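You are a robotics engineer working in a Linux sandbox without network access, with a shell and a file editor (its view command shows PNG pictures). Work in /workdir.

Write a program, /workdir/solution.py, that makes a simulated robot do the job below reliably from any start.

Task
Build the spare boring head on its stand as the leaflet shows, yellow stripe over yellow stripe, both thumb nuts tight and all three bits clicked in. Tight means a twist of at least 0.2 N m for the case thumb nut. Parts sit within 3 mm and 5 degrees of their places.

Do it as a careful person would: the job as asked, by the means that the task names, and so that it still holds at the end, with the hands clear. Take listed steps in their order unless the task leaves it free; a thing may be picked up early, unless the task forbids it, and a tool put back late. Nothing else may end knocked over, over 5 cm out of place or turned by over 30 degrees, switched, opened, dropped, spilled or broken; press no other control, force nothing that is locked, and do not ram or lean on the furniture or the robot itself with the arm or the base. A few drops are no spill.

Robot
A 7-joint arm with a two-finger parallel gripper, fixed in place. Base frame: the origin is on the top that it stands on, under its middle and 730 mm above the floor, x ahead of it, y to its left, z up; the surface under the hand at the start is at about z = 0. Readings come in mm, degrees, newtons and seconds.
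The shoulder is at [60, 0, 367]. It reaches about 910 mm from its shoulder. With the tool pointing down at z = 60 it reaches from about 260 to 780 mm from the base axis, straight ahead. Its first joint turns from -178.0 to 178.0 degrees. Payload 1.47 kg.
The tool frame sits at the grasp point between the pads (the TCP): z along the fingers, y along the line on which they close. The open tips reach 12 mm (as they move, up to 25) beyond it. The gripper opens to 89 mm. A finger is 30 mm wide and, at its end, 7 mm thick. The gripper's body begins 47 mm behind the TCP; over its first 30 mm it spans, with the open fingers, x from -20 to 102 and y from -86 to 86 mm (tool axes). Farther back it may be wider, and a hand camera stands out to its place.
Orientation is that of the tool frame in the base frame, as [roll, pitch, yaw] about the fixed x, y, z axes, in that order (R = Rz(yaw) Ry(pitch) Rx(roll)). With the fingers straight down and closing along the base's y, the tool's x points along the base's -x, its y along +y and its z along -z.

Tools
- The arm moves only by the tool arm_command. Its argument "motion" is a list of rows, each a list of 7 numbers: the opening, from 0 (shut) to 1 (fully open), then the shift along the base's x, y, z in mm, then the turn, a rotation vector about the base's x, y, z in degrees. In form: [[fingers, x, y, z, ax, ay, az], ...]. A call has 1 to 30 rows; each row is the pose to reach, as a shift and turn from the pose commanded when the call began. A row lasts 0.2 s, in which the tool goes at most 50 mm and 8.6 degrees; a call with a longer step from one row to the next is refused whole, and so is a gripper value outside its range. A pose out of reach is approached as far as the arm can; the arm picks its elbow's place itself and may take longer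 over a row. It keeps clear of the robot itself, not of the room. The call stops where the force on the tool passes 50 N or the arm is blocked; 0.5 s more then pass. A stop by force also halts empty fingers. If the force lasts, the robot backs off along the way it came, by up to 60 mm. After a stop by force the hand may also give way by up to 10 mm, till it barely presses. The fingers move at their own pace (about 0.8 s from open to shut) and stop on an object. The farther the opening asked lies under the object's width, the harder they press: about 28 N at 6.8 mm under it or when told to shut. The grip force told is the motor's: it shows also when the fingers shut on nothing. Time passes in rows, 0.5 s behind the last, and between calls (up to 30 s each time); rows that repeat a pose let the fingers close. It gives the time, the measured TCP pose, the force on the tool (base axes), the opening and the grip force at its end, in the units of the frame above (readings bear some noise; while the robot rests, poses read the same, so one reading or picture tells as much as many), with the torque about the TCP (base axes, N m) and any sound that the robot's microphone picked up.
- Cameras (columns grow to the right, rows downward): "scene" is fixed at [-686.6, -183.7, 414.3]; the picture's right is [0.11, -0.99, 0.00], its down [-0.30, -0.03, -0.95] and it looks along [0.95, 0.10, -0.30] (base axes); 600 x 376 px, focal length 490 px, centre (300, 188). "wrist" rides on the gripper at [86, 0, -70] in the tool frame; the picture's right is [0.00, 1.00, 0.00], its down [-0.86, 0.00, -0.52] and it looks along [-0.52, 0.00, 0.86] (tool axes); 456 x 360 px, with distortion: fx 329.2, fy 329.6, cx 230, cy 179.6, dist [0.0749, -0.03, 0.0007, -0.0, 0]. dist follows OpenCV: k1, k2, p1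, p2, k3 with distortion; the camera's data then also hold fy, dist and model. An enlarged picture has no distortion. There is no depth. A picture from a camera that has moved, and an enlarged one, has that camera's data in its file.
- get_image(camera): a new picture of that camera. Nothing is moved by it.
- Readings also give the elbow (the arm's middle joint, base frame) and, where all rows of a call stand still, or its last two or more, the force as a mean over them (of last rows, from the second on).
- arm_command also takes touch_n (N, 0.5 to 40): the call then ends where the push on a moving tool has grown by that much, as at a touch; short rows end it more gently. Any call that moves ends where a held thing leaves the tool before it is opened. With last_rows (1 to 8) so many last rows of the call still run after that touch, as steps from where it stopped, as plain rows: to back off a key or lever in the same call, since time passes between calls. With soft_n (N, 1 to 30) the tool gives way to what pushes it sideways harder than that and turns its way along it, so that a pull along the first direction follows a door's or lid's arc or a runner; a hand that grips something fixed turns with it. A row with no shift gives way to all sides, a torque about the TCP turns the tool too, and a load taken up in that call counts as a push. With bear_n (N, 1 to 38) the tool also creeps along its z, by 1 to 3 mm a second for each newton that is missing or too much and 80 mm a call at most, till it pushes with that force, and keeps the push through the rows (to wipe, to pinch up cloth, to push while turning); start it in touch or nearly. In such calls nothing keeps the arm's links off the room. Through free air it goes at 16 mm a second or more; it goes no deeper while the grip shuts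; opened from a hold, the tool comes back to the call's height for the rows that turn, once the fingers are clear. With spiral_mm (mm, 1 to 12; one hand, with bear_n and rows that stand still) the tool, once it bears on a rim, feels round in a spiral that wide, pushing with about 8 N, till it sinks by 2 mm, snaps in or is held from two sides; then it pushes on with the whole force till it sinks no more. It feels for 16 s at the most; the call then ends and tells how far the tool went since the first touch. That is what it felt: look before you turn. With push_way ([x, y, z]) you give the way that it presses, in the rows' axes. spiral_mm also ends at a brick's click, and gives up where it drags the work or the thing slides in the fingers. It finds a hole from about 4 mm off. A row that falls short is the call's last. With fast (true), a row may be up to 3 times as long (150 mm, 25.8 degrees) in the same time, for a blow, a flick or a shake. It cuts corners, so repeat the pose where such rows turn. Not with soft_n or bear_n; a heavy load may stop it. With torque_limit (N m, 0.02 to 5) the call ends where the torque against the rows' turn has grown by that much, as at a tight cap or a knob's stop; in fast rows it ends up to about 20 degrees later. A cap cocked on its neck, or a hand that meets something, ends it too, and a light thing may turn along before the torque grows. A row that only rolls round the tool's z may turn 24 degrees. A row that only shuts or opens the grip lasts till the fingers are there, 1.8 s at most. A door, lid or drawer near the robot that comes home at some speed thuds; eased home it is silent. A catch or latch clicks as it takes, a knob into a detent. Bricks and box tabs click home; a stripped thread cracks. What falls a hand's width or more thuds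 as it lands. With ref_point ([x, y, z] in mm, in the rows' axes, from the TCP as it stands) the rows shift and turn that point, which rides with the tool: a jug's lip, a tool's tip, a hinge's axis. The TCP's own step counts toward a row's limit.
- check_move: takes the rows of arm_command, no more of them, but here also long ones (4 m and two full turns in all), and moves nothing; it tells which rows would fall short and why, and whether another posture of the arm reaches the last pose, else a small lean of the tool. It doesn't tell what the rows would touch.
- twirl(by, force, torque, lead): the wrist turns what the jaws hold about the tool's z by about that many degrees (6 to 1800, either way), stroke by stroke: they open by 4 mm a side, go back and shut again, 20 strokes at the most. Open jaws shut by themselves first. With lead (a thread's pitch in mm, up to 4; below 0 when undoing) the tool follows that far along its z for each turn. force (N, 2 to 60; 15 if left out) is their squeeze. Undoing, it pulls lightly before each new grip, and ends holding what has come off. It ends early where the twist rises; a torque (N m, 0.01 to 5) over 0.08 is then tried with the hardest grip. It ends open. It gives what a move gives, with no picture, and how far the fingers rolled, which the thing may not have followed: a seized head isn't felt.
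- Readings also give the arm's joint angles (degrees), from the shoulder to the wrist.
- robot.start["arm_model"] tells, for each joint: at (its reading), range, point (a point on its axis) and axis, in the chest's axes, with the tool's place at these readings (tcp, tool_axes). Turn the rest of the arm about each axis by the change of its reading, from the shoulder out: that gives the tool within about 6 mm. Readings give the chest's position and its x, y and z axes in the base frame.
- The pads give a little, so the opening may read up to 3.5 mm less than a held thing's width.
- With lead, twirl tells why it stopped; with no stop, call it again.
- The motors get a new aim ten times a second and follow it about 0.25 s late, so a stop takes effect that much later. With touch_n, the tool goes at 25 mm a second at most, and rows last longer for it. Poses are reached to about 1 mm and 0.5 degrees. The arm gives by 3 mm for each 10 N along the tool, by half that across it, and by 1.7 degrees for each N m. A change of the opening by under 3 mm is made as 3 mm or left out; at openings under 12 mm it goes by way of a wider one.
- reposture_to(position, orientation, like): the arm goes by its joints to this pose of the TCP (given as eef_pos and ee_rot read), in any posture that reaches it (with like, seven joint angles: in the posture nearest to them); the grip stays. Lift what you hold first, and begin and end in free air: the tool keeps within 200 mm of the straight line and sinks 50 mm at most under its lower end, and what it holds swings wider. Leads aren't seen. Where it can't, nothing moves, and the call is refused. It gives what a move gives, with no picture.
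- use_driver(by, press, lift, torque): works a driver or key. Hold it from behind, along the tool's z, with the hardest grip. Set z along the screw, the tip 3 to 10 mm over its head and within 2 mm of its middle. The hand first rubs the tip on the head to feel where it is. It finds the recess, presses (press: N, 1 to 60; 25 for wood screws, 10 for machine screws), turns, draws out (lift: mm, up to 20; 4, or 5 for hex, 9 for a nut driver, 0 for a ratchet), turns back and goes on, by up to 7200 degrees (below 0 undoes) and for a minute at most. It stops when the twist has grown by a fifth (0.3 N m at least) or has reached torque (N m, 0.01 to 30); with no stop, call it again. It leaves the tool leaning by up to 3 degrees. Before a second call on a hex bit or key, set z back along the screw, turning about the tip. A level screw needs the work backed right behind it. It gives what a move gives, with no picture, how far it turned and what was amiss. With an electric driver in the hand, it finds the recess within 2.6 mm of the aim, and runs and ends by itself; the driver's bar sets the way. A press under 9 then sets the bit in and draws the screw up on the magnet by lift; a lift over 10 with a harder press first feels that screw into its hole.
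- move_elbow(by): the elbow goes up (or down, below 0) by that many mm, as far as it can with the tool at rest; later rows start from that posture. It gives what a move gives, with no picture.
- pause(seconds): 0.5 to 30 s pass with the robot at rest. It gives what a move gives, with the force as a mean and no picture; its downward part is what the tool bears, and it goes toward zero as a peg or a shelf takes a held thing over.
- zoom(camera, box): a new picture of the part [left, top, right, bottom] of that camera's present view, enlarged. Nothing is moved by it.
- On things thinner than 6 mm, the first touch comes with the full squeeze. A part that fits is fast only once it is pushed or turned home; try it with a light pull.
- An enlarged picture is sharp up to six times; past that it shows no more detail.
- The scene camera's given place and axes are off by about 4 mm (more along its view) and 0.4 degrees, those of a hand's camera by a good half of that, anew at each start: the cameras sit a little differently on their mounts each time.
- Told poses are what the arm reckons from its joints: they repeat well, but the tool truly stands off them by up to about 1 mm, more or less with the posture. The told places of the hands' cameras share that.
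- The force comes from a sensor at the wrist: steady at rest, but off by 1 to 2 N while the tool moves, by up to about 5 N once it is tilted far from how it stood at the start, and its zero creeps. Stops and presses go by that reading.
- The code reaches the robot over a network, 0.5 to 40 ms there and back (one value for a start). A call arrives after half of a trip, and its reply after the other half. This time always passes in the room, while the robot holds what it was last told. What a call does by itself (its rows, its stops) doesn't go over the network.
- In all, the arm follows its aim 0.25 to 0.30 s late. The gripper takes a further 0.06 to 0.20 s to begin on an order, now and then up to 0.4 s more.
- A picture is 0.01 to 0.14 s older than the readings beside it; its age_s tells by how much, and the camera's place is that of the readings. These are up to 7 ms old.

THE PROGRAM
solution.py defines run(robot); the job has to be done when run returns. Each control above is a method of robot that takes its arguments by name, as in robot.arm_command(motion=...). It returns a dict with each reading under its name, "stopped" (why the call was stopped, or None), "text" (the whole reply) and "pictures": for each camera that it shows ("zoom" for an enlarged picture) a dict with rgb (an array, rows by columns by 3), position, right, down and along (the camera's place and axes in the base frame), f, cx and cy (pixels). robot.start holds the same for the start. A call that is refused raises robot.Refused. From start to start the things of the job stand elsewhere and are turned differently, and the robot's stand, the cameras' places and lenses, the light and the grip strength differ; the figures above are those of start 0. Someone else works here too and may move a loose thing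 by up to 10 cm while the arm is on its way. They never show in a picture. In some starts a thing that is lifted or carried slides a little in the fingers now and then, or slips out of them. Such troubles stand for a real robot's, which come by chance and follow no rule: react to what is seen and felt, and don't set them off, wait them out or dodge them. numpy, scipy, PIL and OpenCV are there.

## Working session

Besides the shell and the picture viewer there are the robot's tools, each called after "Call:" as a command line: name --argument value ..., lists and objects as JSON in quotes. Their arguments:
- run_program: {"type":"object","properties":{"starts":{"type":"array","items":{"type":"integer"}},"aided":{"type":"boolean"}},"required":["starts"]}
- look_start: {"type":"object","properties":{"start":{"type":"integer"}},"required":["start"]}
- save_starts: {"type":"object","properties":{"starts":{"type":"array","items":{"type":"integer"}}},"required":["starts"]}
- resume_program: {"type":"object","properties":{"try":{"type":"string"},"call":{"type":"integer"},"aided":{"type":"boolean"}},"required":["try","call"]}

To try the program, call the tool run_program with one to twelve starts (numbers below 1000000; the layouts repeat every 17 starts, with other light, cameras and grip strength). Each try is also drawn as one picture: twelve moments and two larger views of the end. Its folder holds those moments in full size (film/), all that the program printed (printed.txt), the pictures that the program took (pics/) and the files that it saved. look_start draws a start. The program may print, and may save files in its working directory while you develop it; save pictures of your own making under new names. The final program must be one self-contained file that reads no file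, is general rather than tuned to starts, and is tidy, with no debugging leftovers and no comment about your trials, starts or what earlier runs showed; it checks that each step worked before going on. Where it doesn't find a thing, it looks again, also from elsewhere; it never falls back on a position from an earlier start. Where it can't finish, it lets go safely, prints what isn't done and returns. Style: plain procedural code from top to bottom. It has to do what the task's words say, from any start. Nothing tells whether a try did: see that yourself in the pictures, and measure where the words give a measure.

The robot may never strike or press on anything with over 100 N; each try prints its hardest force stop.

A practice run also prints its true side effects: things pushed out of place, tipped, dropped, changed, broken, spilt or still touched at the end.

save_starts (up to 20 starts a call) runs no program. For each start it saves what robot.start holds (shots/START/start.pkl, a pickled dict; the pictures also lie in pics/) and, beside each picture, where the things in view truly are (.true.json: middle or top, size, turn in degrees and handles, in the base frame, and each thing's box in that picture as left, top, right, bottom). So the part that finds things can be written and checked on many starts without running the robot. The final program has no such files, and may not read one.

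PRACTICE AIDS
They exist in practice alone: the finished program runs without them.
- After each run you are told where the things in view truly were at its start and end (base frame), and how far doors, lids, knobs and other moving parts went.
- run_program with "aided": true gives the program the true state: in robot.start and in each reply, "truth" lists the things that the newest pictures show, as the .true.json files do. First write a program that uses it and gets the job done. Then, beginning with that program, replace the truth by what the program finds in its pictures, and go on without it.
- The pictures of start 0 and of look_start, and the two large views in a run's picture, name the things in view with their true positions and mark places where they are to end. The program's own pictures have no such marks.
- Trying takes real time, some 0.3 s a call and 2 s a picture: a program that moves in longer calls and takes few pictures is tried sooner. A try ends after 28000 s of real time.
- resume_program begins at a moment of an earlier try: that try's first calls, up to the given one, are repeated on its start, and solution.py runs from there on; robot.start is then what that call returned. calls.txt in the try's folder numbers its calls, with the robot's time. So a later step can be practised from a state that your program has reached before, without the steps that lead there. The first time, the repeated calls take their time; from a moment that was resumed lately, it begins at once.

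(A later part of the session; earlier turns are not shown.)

```bash
cd /workdir; cat src/j_hand.py src/j_seat.py
```

```text
# ---------------------------------------------------------------- taking, carrying and setting down

def loose(kind):
    return [item for item in W["things"] if item["kind"] == kind and "seat" not in item]


def solids_near(item):
    return [solid for solid in obstacles(item)[:-1] if gap_to(solid, middle(item)) < 110]


def look_for(kind, spot=None):
    """Looks for one more thing of a kind: at a spot, then round it, then all over the bench."""
    known = len(loose(kind))
    if spot is not None and kind in SHAPES:
        inspect(spot)
    for centre, radius in [(spot, 150.0)] * (spot is not None) + [(COLUMN, 880.0)] * 2:
        if len(loose(kind)) > known:
            break
        views = survey(bench_cells(centre, radius), 3.0)
        if views:
            find_slabs(views, centre, radius)
            take_stock(views, bench_cells(centre, radius), 1 if radius < 200 else 6)
    return len(loose(kind)) > known


def look_again(item):
    """A loose thing as the hand sees it from where it hovers, or None if it is no longer there."""
    item = dict(item, behind=[solid for solid in solids_near(item) if solid["half"].max() > 6 and not item.get("sunk")])
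    if item["kind"] == "case":
        seen = settle(item, [wide_view()])
        return seen if seen["match"] > 0.55 else None
    views = [close_view(middle(item), SHAPES[item["kind"]]["length"] / 2 + 22.0)]
    fits = [refit(guess, views, 3) for guess in (item, search(item, views, 12.0))]
    scores = [guess["match"] * likeness(guess, views) for guess in fits]
    return fits[np.argmax(scores)] if max(scores) > 0.45 * SHAPES[item["kind"]].get("whole", 1.0) else None


def holding():
    return abs(W["now"]["grip_width"] - W["held width"] + 0.7) < 3.0


def in_hand():
    """The held thing in the base frame."""
    p, rot = measured_pose()
    return thing(W["held"]["kind"], p + rot @ W["held"]["pos"], rot @ W["held"]["rot"])


def note_hold(item):
    """Notes how a thing lies in the tool's frame, squared up between the pads."""
    p, rot = measured_pose()
    held = thing(item["kind"], (item["pos"] - p) @ rot, rot.T @ item["rot"])
    centre = middle(held)
    across = held["rot"][:, 1] * np.sign(held["rot"][1, 1]) if item["kind"] == "case" else unit(
        np.cross(held["rot"][:, 2], np.cross([0.0, 1.0, 0.0], held["rot"][:, 2])))
    square = turn_onto(across, [0.0, 1.0, 0.0]) if abs(held["rot"][1, 2]) < 0.7 else np.eye(3)
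    W["held"] = thing(item["kind"], centre * [1, 0, 1] + square @ (held["pos"] - centre), square @ held["rot"])


def back_off(distance):
    return shift(-distance * W["aim"][1][:, 2], pace=18.0)


def let_go(opening):
    set_fingers(opening)
    W["held"] = None
    back_off(45.0)


def close_on(item, grip, spin):
    """Comes down round a thing from where the hand hovers and shuts the fingers, for a thin one that lies flat as low
    as they go. Tells whether they hold it."""
    p, rot = (part[0] for part in tool_poses(item, grip, [spin]))
    way, opening = rot[:, 2], W["now"]["grip_width"]
    if move(p - way * ((p - measured_pose()[0]) @ way), rot, pace=5.0, touch_n=8.0):
        tare()
        if move(p - 3.0 * way, pace=5.0, touch_n=6.0):
            move(p, pace=1.0, touch_n=3.0, rest=2)
    if (p - measured_pose()[0]) @ way < 2.5:
        if item["kind"] in ("pin", "drill") and abs(item["rot"][2, 2]) < 0.1:
            shift(-2.2 * UP, pace=0.5, touch_n=2.5, rest=2)
        set_fingers(0.0)
        W["held width"] = width_of(item["kind"], grip)
        if holding():
            note_hold(item)
            return True
    let_go(opening)
    return False


def lift_out():
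    """Lifts the held thing. Where the robot's plate overhangs it, it is drawn out from under that first."""
    p, rot = W["aim"]
    steps = np.array([length * heading(angle) for length in range(0, 121, 15) for angle in range(0, 360, 15)])
    rots, balls = np.tile(rot, (len(steps), 1, 1)), np.vstack([hand_balls(W["now"]["grip_width"], True), held_balls()])
    clear = np.all([tool_gap(p + steps + height * UP, rots, held_balls(), [ROBOT_PLATE]) > 3 for height in (40, 60, 80)], axis=0)
    room = np.min([tool_gap(p + share * steps + 22.0 * UP, rots, balls, obstacles()[:-1], 8.0) for share in (0.5, 1.0)], axis=0)
    step = steps[0 if clear[0] else np.argmax(1000 * clear + 10 * room - np.linalg.norm(steps, axis=1))]
    shift(22.0 * UP, pace=7.0, rest=0) and (clear[0] or shift(step, pace=10.0, touch_n=8.0)) and shift(28.0 * UP, pace=14.0)


def take(plan):
    """Takes a loose thing and lifts it. Where it is not as expected, it is looked for and nothing is taken."""
    item, grip = plan["item"], plan["grip"]
    p, rot = (part[0] for part in tool_poses(item, grip, [plan["take"]]))
    set_fingers(plan["opening"])
    if not travel(p - HOVER * rot[:, 2], rot, p):
        item["troubles"] = item.get("troubles", 0) + 1
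        return False
    seen, spot = look_again(item), middle(item)
    if seen:
        change = max(np.linalg.norm(middle(seen) - spot), 0.6 * np.linalg.norm(turn_of(seen["rot"] @ item["rot"].T)))
        item.update(pos=seen["pos"], rot=seen["rot"], looks=item.get("looks", 0) + 1)
        if change > 2.5 + item["looks"]:
            return False
    forget(item)
    if seen and close_on(item, grip, plan["take"]):
        if plan["lifts"]:
            lift_out()
        else:
            shift(4.0 * UP - HOVER * rot[:, 2], pace=5.0, touch_n=10.0)
        if holding():
            return True
        W["held"] = None
    else:
        W["tried in vain"].append(spot)
    look_for(item["kind"], spot)
    return False


def shove(plan):
    """Shoves a part along with the shut fingers, and looks where it has got to."""
    item, (p, rot) = plan["item"], plan["pose"]
    set_fingers(0.0)
    if not travel(p - HOVER * rot[:, 2], rot, p):
        return
    tare()
    if move(p, pace=4.0, touch_n=3.0) or (p - measured_pose()[0]) @ rot[:, 2] < 2.5:
        shift(plan["way"] + 0.7 * UP, pace=4.0, touch_n=7.0)
    spot = middle(item) + (measured_pose()[0] - p) * [1, 1, 0]
    back_off(HOVER)
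    forget(item)
    look_for(item["kind"], spot)


def check_hold():
    """Looks at how the held thing lies between the pads now, since it may have slid. Tells whether it was made out."""
    part, rot = in_hand(), measured_pose()[1]
    length = SHAPES[part["kind"]]["length"] if part["kind"] in SHAPES else 150.0
    views = [close_view(middle(part), length / 2 + 14.0)]
    basis = np.column_stack([unit(np.cross(rot[:, 1], UP)), rot[:, 1], UP])
    slack = (0.3, 0.1, 1.5, 0.1, 1.0, 0.0) if part["kind"] in SHAPES else (1.5, 0.5, 1.5, 0.5, 1.0, 0.5)
    seen = fit(part, views, slack, 1.2, basis)
    if seen["match"] < 0.62:
        tips = [turn(angle * rot[:, 1]) for angle in (0, 4, -4, 8, -8, 13, -13, 19, -19)]
        pinch = measured_pose()[0] + fingertip(W["held width"]) * rot[:, 2] - 3.0 * rot[:, 2]
        slid = sorted((dict(part, pos=pinch + tip @ (part["pos"] - pinch) - drop * UP, rot=tip @ part["rot"])
                       for tip in tips for drop in np.arange(-2.0, 12.0, 0.8)), key=lambda guess: -match(guess, views))
        other = max((fit(guess, views, slack, 1.2, basis) for guess in slid[:4]), key=lambda guess: guess["match"])
        seen = other if other["match"] > seen["match"] + 0.08 else seen
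    moved = np.linalg.norm(middle(seen) - middle(part)) > 1.2 or angle_between(seen["rot"][:, 2], part["rot"][:, 2]) > 2.0
    if seen["match"] > 0.45 and moved:
        note_hold(seen)
    return seen["match"] > 0.3


def pose_for(goal, rot, height):
    """The pose near these tool axes at which the held thing stands a height above a goal."""
    held = W["held"]
    if held["kind"] == "case":
        rot = goal["rot"] @ held["rot"].T
    else:
        rot = turn_onto(rot @ held["rot"][:, 2], goal["rot"][:, 2]) @ rot
    return goal["pos"] + height * UP - rot @ held["pos"], rot


def height_above(goal):
    return in_hand()["pos"][2] - goal["pos"][2]


def carry(plan):
    """Brings the held thing to just above its goal. Tells whether it is there."""
    goal, spin = plan["goal"], plan["put"]
    for _ in range(3):
        rot = tool_poses(goal, plan["grip"], [spin])[1][0]
        if travel(*pose_for(goal, rot, goal["travel"] + 30.0), pose_for(goal, rot, 0.0)[0]):
            break
        cost, spin = rate_placing(goal, plan["grip"], obstacles())
        if np.isinf(cost) or not holding():
            return False
    else:
        return False
    if not (holding() and check_hold()):
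        return False
    move(*pose_for(goal, rot, goal["travel"] + 22.0))
    tare()
    move(*pose_for(goal, rot, goal["travel"] + 3.0), pace=4.0, touch_n=5.0)
    return holding()


def set_down(plan):
    """Lowers the held thing onto the bench and leaves it there."""
    goal = plan["goal"]
    shift(-(height_above(goal) + 1.5) * UP, pace=0.8, touch_n=2.0, rest=2)
    shift(0.3 * max(felt()[2] - 1.0 - 5.0 * (goal["kind"] == "case"), 0.0) * UP)
    let_go(W["held width"] + 8.0)
    item = thing(goal["kind"], goal["pos"], goal["rot"])
    if goal["kind"] in SHAPES:
        axis = goal["rot"][:, 2]
        item = resting(goal["kind"], angle_between(axis, UP), bearing_of(axis), middle(goal) * [1, 1, 0])
    W["things"].append(dict(item, sure=True))


def put_aside(plan):
    """Gets rid of the held thing. If it is still in the fingers, it is set on a free part of the bench the way it
    lay before, or else back where it came from. Tells where it is."""
    if holding():
        shift(40.0 * UP, pace=10.0)
        origin = middle(plan["item"])
        p, rot = (part[0] for part in tool_poses(plan["item"], plan["grip"], [plan["take"]]))
        for spot, yaw in [(spot, yaw) for yaw in (0, 90, -90, 180) for spot in free_spots(None)] + [(origin, 0)]:
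            spin = about_z(bearing_of(spot - COLUMN) - bearing_of(origin - COLUMN) + yaw)
            low = np.r_[spot[:2], origin[2]] + spin @ (p - origin)
            if not holding() or travel(low + 50.0 * UP, spin @ rot, low):
                break
        for _ in range(8):
            if not (holding() and shift(-55.0 * UP, pace=2.0, touch_n=2.0)):
                break
    spot = np.r_[middle(in_hand())[:2], 12.0]
    if holding():
        let_go(W["held width"] + 8.0)
    W["held"] = None
    return spot


# ---------------------------------------------------------------- getting a part home in its seat

def sideways():
    return felt() * [1.0, 1.0, 0.0]


def snapped():
    return "snap" in W["heard"]


def tool_height():
    return W["now"]["eef_pos"][2]


def push(force, floor):
    """Pushes straight down with a growing force, at most till the TCP is down at floor or a bit snaps in. It gives way
    to side loads, and makes up for the arm's creeping outward under load."""
    allowed = felt()[2]
    for _ in range(36):
        if snapped() or felt()[2] > force - 1.5 or tool_height() < floor:
            break
        wanted = min(force, max(felt()[2], 0.0) + 7.0)
        if not shift(0.33 * (felt()[2] - wanted) * UP + 0.16 * (allowed - wanted) * outward() + 0.16 * sideways(), rest=2):
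            break
        allowed = wanted


def wobble(force, lean, pivot):
    """Bears down while the tool's axis goes round a point on a narrow cone."""
    phase, on = np.arange(1, 31) * np.pi / 3, np.r_[np.ones(28), 0.0, 0.0]
    rows = np.zeros((30, 7))
    rows[:, 0], rows[:, 1:4] = opening_of(None), 0.16 * ((felt()[2] - force) * outward() + sideways())
    rows[:, 4], rows[:, 5] = lean * on * np.cos(phase), lean * on * np.sin(phase)
    command(rows, bear_n=force, push_way=[0.0, 0.0, -1.0], ref_point=(pivot - measured_pose()[0]).tolist())
    W["aim"] = measured_pose()


def feel_for_hole():
    rows = [[opening_of(None), 0.0, 0.0, 0.0, 0.0, 0.0, 0.0]] * 3
    command(rows, bear_n=9.0, spiral_mm=4.0, push_way=[0.0, 0.0, -1.0])
    W["aim"] = measured_pose()


def dab_for_hole(goal, rim):
    """Sets the held part down lightly at points all round until it sinks. Sliding would tip it in a slanting grip."""
    start = measured_pose()[0] + 4.0 * UP
    for step in [radius * heading(angle) for radius, apart in ((2.0, 60), (3.8, 30)) for angle in range(0, 360, apart)] + [None]:
        move(np.r_[W["aim"][0][:2], start[2]], rest=0)
        move(start if step is None else start + step)
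        shift(-9.0 * UP, pace=1.0, touch_n=3.0, rest=2)
        if height_above(goal) > rim:
            push(6.0, tool_height() - 3.0)
        if height_above(goal) < rim or not holding():
            break


def work_down(goal):
    """Lowers the held part into or onto its seat as far as the grip can push it. Tells whether it got past the rim."""
    slanting = angle_between(W["aim"][1][:, 2], -UP) > 8.0 and goal["kind"] != "case"
    kind, rim, idle = goal["kind"], goal["travel"] - (3.3 if slanting else 2.0), 0
    while idle < 3 and holding() and height_above(goal) > 0.8 and not snapped():
        start = height_above(goal)
        shift(-min(start + 1.5, 56.0) * UP, pace=2.0, touch_n=4.0, rest=2)
        caught = height_above(goal)
        if caught < 0.8 or not holding():
            break
        push(15.0 if caught < rim else 7.0 if slanting else 9.0, tool_height() - min(caught, 3.0))
        if height_above(goal) > rim and slanting:
            dab_for_hole(goal, rim)
            idle += 1
        elif height_above(goal) > rim:
            feel_for_hole()
        elif height_above(goal) > max(0.8, caught - 2.5) and not snapped():
            wobble(14.0, 0.4 if kind == "case" else 1.5, middle(in_hand()))
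            idle += 3 if kind == "bearing" else 1
        relax()
        idle += start - height_above(goal) < 1.0
    return holding() and height_above(goal) < rim


def height_in_seat(seat):
    """How far above its place a part stands in its seat; None if it isn't there. Where a look from the hand's present
    place leaves a doubt, it looks from two more."""
    kind, highest = seat["kind"], seat["travel"] + 3.0
    item = dict(thing(kind, seat["pos"], seat["rot"]), behind=solids_near(seat) if kind in SHAPES else [])
    spot = middle(item) + highest / 3 * UP
    radius = (SHAPES[kind]["length"] if kind in SHAPES else 170.0) / 2 + highest / 3 + 12.0
    for look, enough in ((lambda: [close_view(spot, radius)], 0.55), (lambda: close_looks(spot, radius), 0.38)):
        views = look()
        guesses = sorted((dict(item, pos=item["pos"] + height * UP) for height in np.arange(-1.0, highest, 0.7)),
                         key=lambda guess: -match(guess, views))
        seen = max((fit(guess, views, (0.02, 0.02, 2.0, 0, 0, 0), 1.0) for guess in guesses[:3]), key=lambda guess: guess["match"])
        colour = colour_match(seen, views) if kind in ("bush", "bearing", "nut", "drill") else 1.0
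        if seen["match"] * colour > enough * (0.8 if kind in ("case", "cup bit") else 1.0):
            return seen["pos"][2] - seat["pos"][2]
    return None


def askew_in(seat):
    """The part that stands askew in the mouth of a seat, or None."""
    kind, mouth = seat["kind"], along(seat, seat["travel"] - 3.0)
    views = close_looks(mouth + SHAPES[kind]["length"] / 2 * UP, SHAPES[kind]["length"] / 2 + 22.0)
    guesses = [dict(thing(kind, mouth, about_z(yaw) @ turn([0.0, tilt, 0.0])), behind=solids_near(seat))
               for tilt in (6, 12, 18, 25, 32) for yaw in range(0, 360, 15)]
    guesses.sort(key=lambda guess: -match(guess, views))
    fits = [fit(guess, views, (2, 2, 2, 4, 4, 0), 2.0) for guess in guesses[:6]]
    scores = [guess["match"] * likeness(guess, views) for guess in fits]
    return fits[np.argmax(scores)] if max(scores) > 0.5 else None


def press(seat, height, force):
    """Presses on a part's top with the fingertips: shut, or astride what stands out of it."""
    kind = seat["kind"]
    width = {"bearing": 15.6, "cup bit": 12.0, "case": 26.0}.get(kind, 0.0)
    top = along(seat, {"case": 40.0, "cup bit": 54.0}.get(kind) or SHAPES[kind]["length"])
    home = top + fingertip(width) * UP
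    others = obstacles(*[item for item in W["things"][1:] if np.linalg.norm((item["pos"] - seat["pos"])[:2]) < 4])
    yaws = bearing_of(seat["rot"][:, 0]) + (np.array([0.0, 180.0]) if kind == "case" else SPINS)
    rot = np.array([pointing_down(yaw) for yaw in yaws])
    costs = rate_poses(np.tile(home + 0.5 * UP, (len(rot), 1)), rot, [width], others, [(height + 45.0) * UP], 0.3)
    rot = rot[np.argmin(costs + np.abs(wrap(yaws - bearing_of(measured_pose()[1][:, 0]))) / 90)]
    set_fingers(width)
    if np.isinf(costs.min()) or not travel(home + (max(height, 22.0 * (kind == "bearing")) + 30.0) * UP, rot, home + 0.5 * UP):
        return
    tare()
    if move(home + (height + 4.0) * UP, rot, pace=3.0, touch_n=4.0):
        shift(-(height + 6.0) * UP, pace=1.5, touch_n=3.0, rest=2)
    push(force, home[2] - 4.0)
    for _ in range(3):
        if tool_height() - home[2] < 2.0 or kind not in ("bearing", "case"):
            break
        wobble(24.0, 3.5 if kind == "bearing" else 1.0, measured_pose()[0] - (fingertip(width) + 6.0) * UP)
        push(force, home[2] - 4.0)
    relax()
    shift((home[2] + 50.0 - tool_height()) * UP, pace=18.0)


def drive_home(seat):
    """Checks how deep a part sits and presses it on until it is home. Gives its last height, None if it is gone."""
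    height = height_in_seat(seat)
    for force, enough in ((34.0, 1.0), (45.0, 1.3), (45.0, 1.8)):
        if height is not None and height > enough:
            press(seat, height, force)
            height = height_in_seat(seat)
    return height


def click_in(seat):
    """Pushes the held bit down until it snaps in, if need be with the fingertips on its top. Tells whether it did."""
    push(24.0, tool_height() - height_above(seat) - 3.0)
    relax()
    let_go(W["held width"] + 6.0)
    for _ in range(2):
        height = None if snapped() else height_in_seat(seat)
        if height is not None:
            press(seat, height, 47.0)
    return snapped()


# ---------------------------------------------------------------- the thumb nuts

PITCH = 1.25


def allow_for_turning(seat):
    """Notes in a nut's seat the spin from which the hand can turn farthest clockwise, and how far that is."""
    rolls = np.arange(-156.0, 157.0, 12.0)
    spins = bearing_of(seat["pos"] - COLUMN) - rolls - bearing_of(seat["rot"][:, 0])
    p, rot = tool_poses(seat, grips_for("nut", 0)[0][0], spins)
    free = np.isfinite(rate_poses(p, rot, [26.0, 35.0], obstacles(seat), [50 * UP], 1.2))
    runs = [(count, -abs(rolls[k] + 6 * count), k) for k in range(len(rolls)) for count in range(1, 15)
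            if k + count < len(rolls) and free[k:k + count + 1].all()]
    count, _, first = max(runs, default=(2, 0, len(rolls) // 2))
    seat.update(spins=[spins[first]], span=12.0 * count)


def stroke(angle, pace=24.0, **options):
    """Turns the held nut clockwise and follows it down its thread. Tells whether the twist ended that."""
    count = int(np.ceil(abs(angle) / pace))
    shares = np.minimum(np.arange(1, count + 2) / count, 1.0)
    rows = np.zeros((len(shares), 7))
    rows[:, 3], rows[:, 6] = -shares * angle * PITCH / 360.0, -shares * angle
    reply = command(rows, **options)
    W["aim"] = measured_pose()
    return "torque grew" in reply["text"]


def fresh_hold(p, rot):
    """Opens the fingers round a nut, rolls the hand back to a pose and shuts them again."""
    set_fingers(34.0)
    start, start_rot = W["aim"]
    angle = (bearing_of(rot[:, 0]) - bearing_of(start_rot[:, 0]) + 90.0) % 360.0 - 90.0
    shares = np.linspace(0, 1, int(abs(angle) / 23.0) + 2)[1:]
    command([[opening_of(None), 0.0, 0.0, 0.0, 0.0, 0.0, share * angle] for share in shares])
    W["aim"] = measured_pose()
    move(p, rot, rest=0)
    tare()
    set_fingers(0.0)


def screw_down(seat):
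    """Runs the held nut down its stud and tightens it. Tells whether it bore 0.32 N m twice over."""
    p, rot = (part[0] for part in tool_poses(seat, grips_for("nut", 0)[0][0], seat["spins"]))
    shift(-(height_above(seat) - 3.0) * UP, pace=1.0, touch_n=2.5, rest=2)
    stroke(seat["span"], 12.0, bear_n=4.0)
    relax()
    stops = 0
    for _ in range(int(4600 / seat["span"])):
        fresh_hold(p, rot)
        if not holding():
            break
        p = p + 0.12 * sideways()
        ended = stroke(min(seat["span"], 48.0), 4.0, torque_limit=0.32) if stops else stroke(seat["span"], torque_limit=0.15)
        stops = stops + 1 if ended else 0
        if stops == 3:
            break
    let_go(34.0)
    return stops == 3
```

```bash
cd /workdir; cat src/k_run.py src/i_parts.py
```

```text
# ---------------------------------------------------------------- the whole job

def begin(robot):
    W.clear()
    W.update({"robot": robot, "now": robot.start, "heard": "", "free force": np.zeros(3), "shut": False, "held": None,
              "full width": robot.start["grip_width"], "mount error": np.zeros(6), "things": [], "walls": [],
              "balked": [], "tried in vain": []})
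    W["aim"] = measured_pose()
    learn_arm(robot.start)


def learn_room():
    """Finds the stand, the leaflet and the walls. Tells whether the hand may now move about."""
    azimuth = np.clip(bearing_of(measured_pose()[0] - COLUMN), -50, 50)
    views = []
    for _ in range(3):
        views += look_round(azimuth)
        W["stand"] = find_stand(views) if views else None
        leaflet = W["stand"] and find_leaflet(views)
        if leaflet:
            W["things"] = [W["stand"], leaflet]
            find_walls(views)
            find_slabs(views)
            return True
        azimuth -= np.copysign(20, azimuth)
    return False


def find_slabs(views, centre=COLUMN, radius=880.0):
    """Finds the holders and the case. One that is known is looked for anew only if it lies within a radius of the
    views' centre, and is given up only for a find that matches better."""
    for kind in ("spindle holder", "bit holder", "case"):
        known = [item for item in W["things"] if item["kind"] == kind]
        if not any("seat" in item or np.linalg.norm(item["pos"] - centre) > radius for item in known):
            finds = [slab for slab in [settle(item, views) for item in known] + [find_slab(kind, views)] if slab]
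            slab = max(finds, key=lambda slab: slab["match"], default=None)
            if slab and slab["match"] > 0.45:
                forget(*known)
                W["things"].append(slab)


def calibrate():
    """Looks at the stand from right above it, at two heights and with the hand turned four ways. That gives the
    camera's place on the hand, and the stand's place as the arm reckons it there."""
    stand, views = W["stand"], []
    azimuth = bearing_of(stand["pos"] - COLUMN)
    for height, rolls in ((270.0, (-135, -45, 45, 135)), (165.0, (135, 45, -45, -135))):
        views += [wide_view() for roll in rolls 
                  if travel(at(stand, 0, 0, height), pointing_down(azimuth + roll), at(stand, 0, 0, 100))]
    if len(views) > 2:
        stand.update(settle(stand, views, True))
    return len(views) > 2 and stand["match"] > 0.5


def learn_bench():
    cells = bench_cells()
    views = survey(cells)
    W["things"][1] = find_leaflet(views) or W["things"][1]
    find_walls(views)
    find_slabs(views)
    take_stock(views, bench_cells(), 4)


def plan_clearing(item, seat, least):
    """A move that takes a neighbour out of a part's way, if it is the neighbours that hinder; else None."""
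    known, spot = W["things"], middle(item)
    near = [other for other in loose_parts() if other is not item and np.linalg.norm(middle(other) - spot) < 90]
    forget(*near)
    helps = near and plan_next_move(item, seat, least)
    W["things"] = known
    for other in sorted(near, key=lambda other: np.linalg.norm(middle(other) - spot)) if helps else []:
        standing = other["rot"][2, 2] > 0.99 and other["kind"] != "drill"
        plan = plan_move(other, bench_goals(other, 0.0 if standing else SHAPES[other["kind"]]["lies"]), LEANS, least)
        if plan:
            return plan
    return None


def next_plan(seat):
    """The best next move of a loose part of the seat's kind. Failing that, a part that is in the way is moved off,
    or the fingers go closer to things, or the part is shoved into the open."""
    parts = sorted(loose(seat["kind"]), key=lambda item: (item.get("troubles", 0), -round(item["rot"][2, 2], 1)))
    ways = [(plan_next_move, 1.2), (plan_clearing, 1.2), (plan_next_move, 0.0), (plan_clearing, 0.0), (plan_shove, 1.2),
            (plan_next_move, -1.5), (plan_clearing, -1.5), (plan_shove, 0.0)]
    for (planner, least), item in itertools.product(ways, parts):
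        plan = planner(item, seat, least)
        if plan:
            return plan
    return None


def finish(seat, goal):
    """Brings the part that the hand holds over its seat home and makes sure of it. Tells whether it is done."""
    kind = seat["kind"]
    if kind != "nut" and not work_down(goal):
        return False
    W["things"].append(seat)
    if kind in ("drill", "cup bit"):
        if click_in(seat):
            return True
        height = height_in_seat(seat)
    elif kind == "nut":
        tight, height = screw_down(seat), height_in_seat(seat)
        if height is not None and height < 8.0:
            seat["stuck"] = not tight or height > 3.0
            return not seat["stuck"]
    else:
        relax()
        let_go(W["held width"] + 5.5)
        height = drive_home(seat)
        if height is not None and height < 2.4:
            return True
    forget(seat)
    part = thing(kind, along(seat, height), seat["rot"]) if height is not None else kind in SHAPES and askew_in(seat)
    if part:
        W["things"].append(dict(part, sure=True, sunk=True, troubles=-9))
    else:
        look_for(kind, along(seat, seat["travel"]))
    return False


def fill(seat):
    """Fetches a part for a seat and fits it. Tells whether that worked."""
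    kind = seat["kind"]
    if kind == "nut":
        allow_for_turning(seat)
    for _ in range(16):
        if seat.get("stuck") or not (loose(kind) or look_for(kind)):
            break
        plan = next_plan(seat)
        if not plan and not (kind in SHAPES and missing(kind) and look_for(kind)):
            break
        if plan and "way" in plan:
            shove(plan)
        if not (plan and "grip" in plan and take(plan)):
            continue
        W["heard"] = ""
        if carry(plan):
            if "seat" not in plan["goal"]:
                set_down(plan)
            elif finish(seat, plan["goal"]):
                return True
        if W["held"]:
            look_for(plan["item"]["kind"], put_aside(plan))
    return False


# The leaflet's steps: the part, its places on the stand, the height of its lower end when it is home and when it
# first meets its seat, and how far above that end the fingertips have to stay.
STEPS = [("pin", DOWELS, 44.0, BLOCK_TOP, 13.0), ("bush", BORES, 47.0, BLOCK_TOP, 10.0),
         ("drive spindle", BORES[:1], 42.0, 65.0, 0.0), ("side spindle", BORES[1:], 51.0, 65.0, 0.0),
         ("bearing", BORES, 76.0, 110.0, 0.0), ("case", [(0.0, 0.0)], BLOCK_TOP, STUD_TOP, 0.0),
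         ("nut", STUDS, CASE_TOP, STUD_TOP, 0.0), ("drill", BORES[1:], 91.0, 110.0, 21.0),
         ("cup bit", BORES[:1], 91.0, 110.0, 21.0)]


def all_seats():
    return [dict(thing(kind, at(W["stand"], x, y, z), W["stand"]["rot"]), seat=True, travel=mouth - z, drop=0.0, tips=tips)
            for kind, places, z, mouth, tips in STEPS for x, y in places]


def withdraw():
    p, rot = measured_pose()
    if p[2] < 260.0:
        travel(np.r_[p[:2], 280.0], pointing_down(bearing_of(rot[:, 0]))) or back_off(60.0)


def run(robot):
    begin(robot)
    if not (learn_room() and calibrate()):
        print("Not done: the stand and its leaflet were not found, so nothing was built.")
        return
    learn_bench()
    seats = all_seats()
    while seats and fill(seats[0]):
        seats.pop(0)
    withdraw()
    print("Not done: " + ", ".join(seat["kind"] for seat in seats) if seats else "The boring head is built.")


# ---------------------------------------------------------------- finding the parts

COLOURS = {"bronze": lambda bright, red, yellow: (red > 0.29) & (red < 0.52) & (yellow > 0.4),
           "brass": lambda bright, red, yellow: (red > 0.08) & (red < 0.3) & (yellow > 0.55),
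           "orange": lambda bright, red, yellow: (red > 0.46) & (yellow > 0.2),
           "red": lambda bright, red, yellow: (red > 0.17) & (yellow < 0.2),
           "black": lambda bright, red, yellow: (bright < -0.65) & (np.abs(red) < 0.2),
           "cream": lambda bright, red, yellow: (bright > -0.55) & (np.abs(red) < 0.15) & (yellow < 0.25),
           "steel": lambda bright, red, yellow: (np.abs(red) < 0.12) & (np.abs(yellow) < 0.2)}


def colour_match(item, views):
    """How well the views show a part's colour where it should be, from 0 to 1."""
    shape = SHAPES[item["kind"]]
    colour, low, high, radius = shape["paint"]
    spots = np.vstack([ring(radius, height, 24)[0] for height in (low, high)]
                      + [ring(np.interp(height, *shape["outside"].T), height, 24)[0]
                         for height in np.linspace(low + 1, high - 1, 4) if high > low])
    right = []
    for view in views:
        eye = camera_of(view)[0]
        points = item["pos"] + spots[unhidden(shape, spots, (eye - item["pos"]) @ item["rot"])] @ item["rot"].T
        if len(points):
            nearby = np.array([[0, 0], [1, 1], [1, -1], [-1, 1], [-1, -1]]) * 0.7 / pixel_size(view, points[0])
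            bright, red, yellow = tints(sample(view["rgb"], project(view, points) + nearby[:, None]))
            around = project(view, middle(item) + np.vstack([ring(r, 0.0, 20)[0] for r in (20, 26, 32)]))
            bright -= np.median(tints(sample(view["rgb"], np.clip(around, 0, np.array(view["open"].shape[::-1]) - 1)))[0])
            seen = shows(view, points) & ~hidden_by(item.get("behind", []), points, eye)
            right += list(COLOURS[colour](bright, red, yellow).any(axis=0)[seen])
    return min(np.mean(right) / (0.3 if colour == "red" else 0.6), 1.0) if len(right) > 8 else 0.75


def pin_match(pin, views):
    """From 0 to 1, how well the views show what tells a pin from print and from the edges of other things: it is
    plain along its length, and unless it stands, both its flanks and both its ends show."""
    changes, found, total = [], np.full(4, 1.5), np.full(4, 3.0)
    for view in views:
        eye = camera_of(view)[0]
        facing = bearing_of((eye - pin["pos"]) @ pin["rot"])
        lines = [stretch(4 * heading(facing + a) + 3 * UP, 4 * heading(facing + a) + 24 * UP, 12)[0] for a in (-35, 0, 35)]
        lines = pin["pos"] + np.array(lines) @ pin["rot"].T
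        seen = shows(view, lines) & ~hidden_by(pin.get("behind", []), lines, eye)
        changes += list(np.abs(np.diff(tints(sample(softened(view), project(view, lines)))[0]))[seen[:, 1:] & seen[:, :-1]])
        points, normals, hits = edge_hits(pin, view)
        way = unit(project(view, middle(pin)) - project(view, pin["pos"]))
        offsets = project(view, points) - project(view, middle(pin))
        sides = np.where(np.abs(normals @ way) > 0.7, offsets @ way > 0, 2 + (offsets @ [way[1], -way[0]] > 0))
        found, total = found + np.bincount(sides, hits, 4), total + np.bincount(sides, minlength=4)
    plain = np.clip((0.11 - sum(changes) / max(len(changes), 1)) / 0.05, 0, 1)
    return plain * (1.0 if abs(pin["rot"][2, 2]) > 0.999 else min((found / total).min() / 0.42, 1.0))


def likeness(item, views):
    """How much a fitted part looks like its kind, apart from its edges, from 0 to 1."""
    return colour_match(item, views) * (pin_match(item, views) if item["kind"] == "pin" else 1.0)


def busy_spots(views, cells, least):
    """The cells round which the views show at least so many corners, each with its best views and the solids that may hide it."""
    solids, sizes, amounts = ROBOT_BODY + [solid for item in W["things"] for solid in solids_of(item)[:3]], [], []
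    for view in (coarser(view, cells.mean(axis=0)) for view in views):
        seen = shows(view, cells) & ~hidden_by(solids, cells + 6 * UP, view["place"])
        sizes.append(np.where(seen, np.linalg.norm(cells - view["place"], axis=1) / view["f"], np.inf))
        ways = np.array([cv2.blur(np.clip(way / 20 - 1, 0, 1, dtype=np.float32), (41, 41)) for way in edge_maps(view)])
        corners = np.minimum(ways[:4], ways[4:]).max(axis=0)
        amounts.append(sample(corners, project(view, cells)) - np.percentile(corners, 35))
    spots = []
    for cell, size, amount in zip(cells, np.transpose(sizes), np.transpose(amounts)):
        best = [k for k in np.argsort(size)[:4] if np.isfinite(size[k])]
        if len(best) >= min(len(views), 2) and np.median(amount[best]) > least:
            spots.append((cell, [views[k] for k in best], [solid for solid in solids if gap_to(solid, cell) < 45 + 55 * (solid["half"].max() > 20)]))
    return spots


def tops_under(spot, margin):
    """The heights of the tops on which a part within margin of a spot could rest, with what they belong to."""
    tops = [(0.0, "bench")]
    for item in W["things"]:
        for solid in solids_of(item)[:3:2] if item["kind"] in SLABS else []:
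            gap = gap_to(dict(solid, half=solid["half"] * [1, 1, 100]), spot)
            if gap < margin:
                tops = (tops if gap > -margin else []) + [(solid["centre"][2] + solid["half"][2], item["kind"])]
    return tops


def guesses(kind, spot, tilts, yaw_step):
    """All the ways in which a part could rest at a spot with these tilts, and how odd each would be."""
    shape = SHAPES[kind]
    for top, owner in tops_under(spot, 12.0):
        for tilt in tilts:
            odd = 0.06 * (top > 0) + 0.02 * (tilt > 0) + 0.04 * (tilt not in shape["rests"])
            for yaw in [0] if tilt % 180 == 0 else np.arange(0, 180 if (kind, tilt) == ("pin", 90) else 360, yaw_step):
                yield dict(resting(kind, tilt, yaw, np.r_[spot[:2], top]), odd=odd, sunk=False)
        if 0 in tilts and owner in shape.get("sunk", {}):
            yield dict(resting(kind, 0, 0, np.r_[spot[:2], shape["sunk"][owner]]), odd=0.0, sunk=True)


NUDGES = np.vstack([np.diag([9.0, 7.0, 1.7, 2.0]), np.diag([18.0, 14.0, 3.4, 0.0])[:3]])


def refit(item, views, rounds=0):
    """Fits a resting part: an upright one can only slide, any other can also turn and tip. As a gleam or a shadow can
    pass for an edge, that is tried anew for some rounds from poses near the best: turned, shifted or, given more
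    than one view, tipped."""
    if abs(item["rot"][2, 2]) > 0.999:
        return fit(item, views, (4, 4, 0.3, 0, 0, 0), 2.0)
    slack = (4, 4, 1.5, 4, 4, 10)
    best = fit(item, views, slack, 2.0)
    for _ in range(rounds):
        tilt, yaw = angle_between(best["rot"][:, 2], UP), bearing_of(best["rot"][:, 2])
        spot = np.r_[middle(best)[:2], underside(item)]
        poses = [resting(item["kind"], tilt + tip, yaw + twist, spot + about_z(yaw) @ [ahead, aside, 0.0])
                 for tip, twist, aside, ahead in [*NUDGES, *-NUDGES] if len(views) > 1 or not tip]
        other = max((fit({**item, **pose}, views, slack, 1.2) for pose in poses), key=lambda guess: guess["match"])
        if other["match"] < best["match"] + 0.03:
            break
        best = other
    return best


def has_room(item):
    """Whether the axis of a part keeps out of all the things that are known."""
    spine = np.array([along(item, height) for height in np.linspace(4.0, SHAPES[item["kind"]]["length"] - 4.0, 9)])
    others = [other for other in W["things"] if other["kind"] in SHAPES or not item["sunk"]]
    return all(gap_to(solid, spine).min() > 2.0 for other in others for solid in solids_of(other)
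               if np.linalg.norm(other["pos"] - item["pos"]) < 320)


def candidates_for(kind, spots, tilts):
    """The likeliest places of a kind of part, each fitted and with its match."""
    rough = [(search(dict(guess, behind=solids), views[:3], 12.0), views) for spot, views, solids in spots
             for guess in guesses(kind, spot, tilts, 15 if len(spots) > 12 else 8)]
    rough = sorted(rough, key=lambda pair: pair[0]["odd"] - pair[0]["match"])[:900]
    rough = list(itertools.islice((pair for pair in rough if has_room(pair[0])), 120))
    rough = sorted(((item["match"] * colour_match(item, views), item, views) for item, views in rough),
                   key=lambda triple: triple[1]["odd"] - triple[0])
    found = []
    for score, item, views in rough:
        near = [np.linalg.norm(middle(item) - middle(other)) < 12 for other in found]
        if score > 0.14 and sum(near) < 4 and len(found) < (20 if kind == "pin" else 8) + 4 * missing(kind):
            item = refit(item, views, 3 * (len(found) < 6))
            score = (item["match"] + 1.3 * search(item, views, 1.5)["match"]) / 2 / SHAPES[kind].get("whole", 1.0)
            shown = np.mean([len(visible_edges(item, view, 1.0)[0]) / len(edges_of(item, view["place"])[0]) for view in views])
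            let_downs = sum(np.linalg.norm(middle(item) - spot) < 15 for spot in W["tried in vain"])
            score *= likeness(item, views) * min(shown / 0.6, 1.0)
            found.append(dict(item, match=score - item["odd"] - 0.07 * min(let_downs, 2)))
    return found


def missing(kind):
    return SHAPES[kind]["count"] - sum(item["kind"] == kind for item in W["things"])


def find_parts(views, cells, limits):
    """Adds to the known things those missing parts that the views show in the cells. It tries them upright, then
    lying, then leaning; limits are the matches that it is content with after each of these. Gives the places
    where a part that is still missing might be, the likeliest first."""
    candidates = []
    for stage, enough in zip(("upright", "lying", "leaning"), limits):
        kinds = [kind for kind in SHAPES if missing(kind)]
        least = -1.0 if len(cells) < 12 else 0.025 if stage == "lying" else 0.045
        spots = busy_spots(views, cells, least) if kinds and views and len(cells) else []
        for kind in kinds:
            tilts = [tilt for tilt in SHAPES[kind]["rests"] if (tilt % 180 == 0) == (stage == "upright")]
            candidates += candidates_for(kind, spots, [22.0, 45.0, 66.0] if stage == "leaning" else tilts)
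        for item in sorted(candidates, key=lambda item: (0.25 - item["match"]) * len(sketch(item["kind"], 45)[0]) ** 0.3):
            if item["match"] > enough and missing(item["kind"]) and has_room(item):
                W["things"].append(item)
    return [middle(item) for item in sorted(candidates, key=lambda item: -item["match"])
            if missing(item["kind"]) and has_room(item)]


def loose_parts():
    return [item for item in W["things"] if item["kind"] in SHAPES and "seat" not in item]


def forget(*items):
    W["things"] = [other for other in W["things"] if not any(other is item for item in items)]


def inspect(spot):
    """Looks closely at a spot for whatever part is missing. Tells whether it saw the spot."""
    views = close_looks(spot, 55.0)
    known = list(W["things"])
    find_parts(views, bench_cells(spot, 33.0), (0.7, 0.7, 0.42))
    for item in W["things"][len(known):]:
        item["sure"] = True
    return bool(views)


def take_stock(views, cells, hunches):
    """Finds the missing parts in these views and takes a close look at each find that is not plain. While parts
    are missing after that, it looks at up to so many other likely places."""
    for _ in range(6):
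        places = find_parts(views, cells, (0.5, 0.42, 0.36))
        unsure = [item for item in loose_parts() if not item.get("sure") and (item["odd"] > 0 or item["match"] < 0.56)]
        for item in unsure:
            forget(item)
            if not inspect(middle(item)):
                W["things"].append(dict(item, sure=True))
            cells = cells[np.linalg.norm((cells - middle(item))[:, :2], axis=1) > 24]
        if not unsure:
            break
    for _ in range(hunches):
        if places and any(missing(kind) for kind in SHAPES):
            inspect(places[0])
            places = [place for place in places if np.linalg.norm(place - places[0]) > 25]
```

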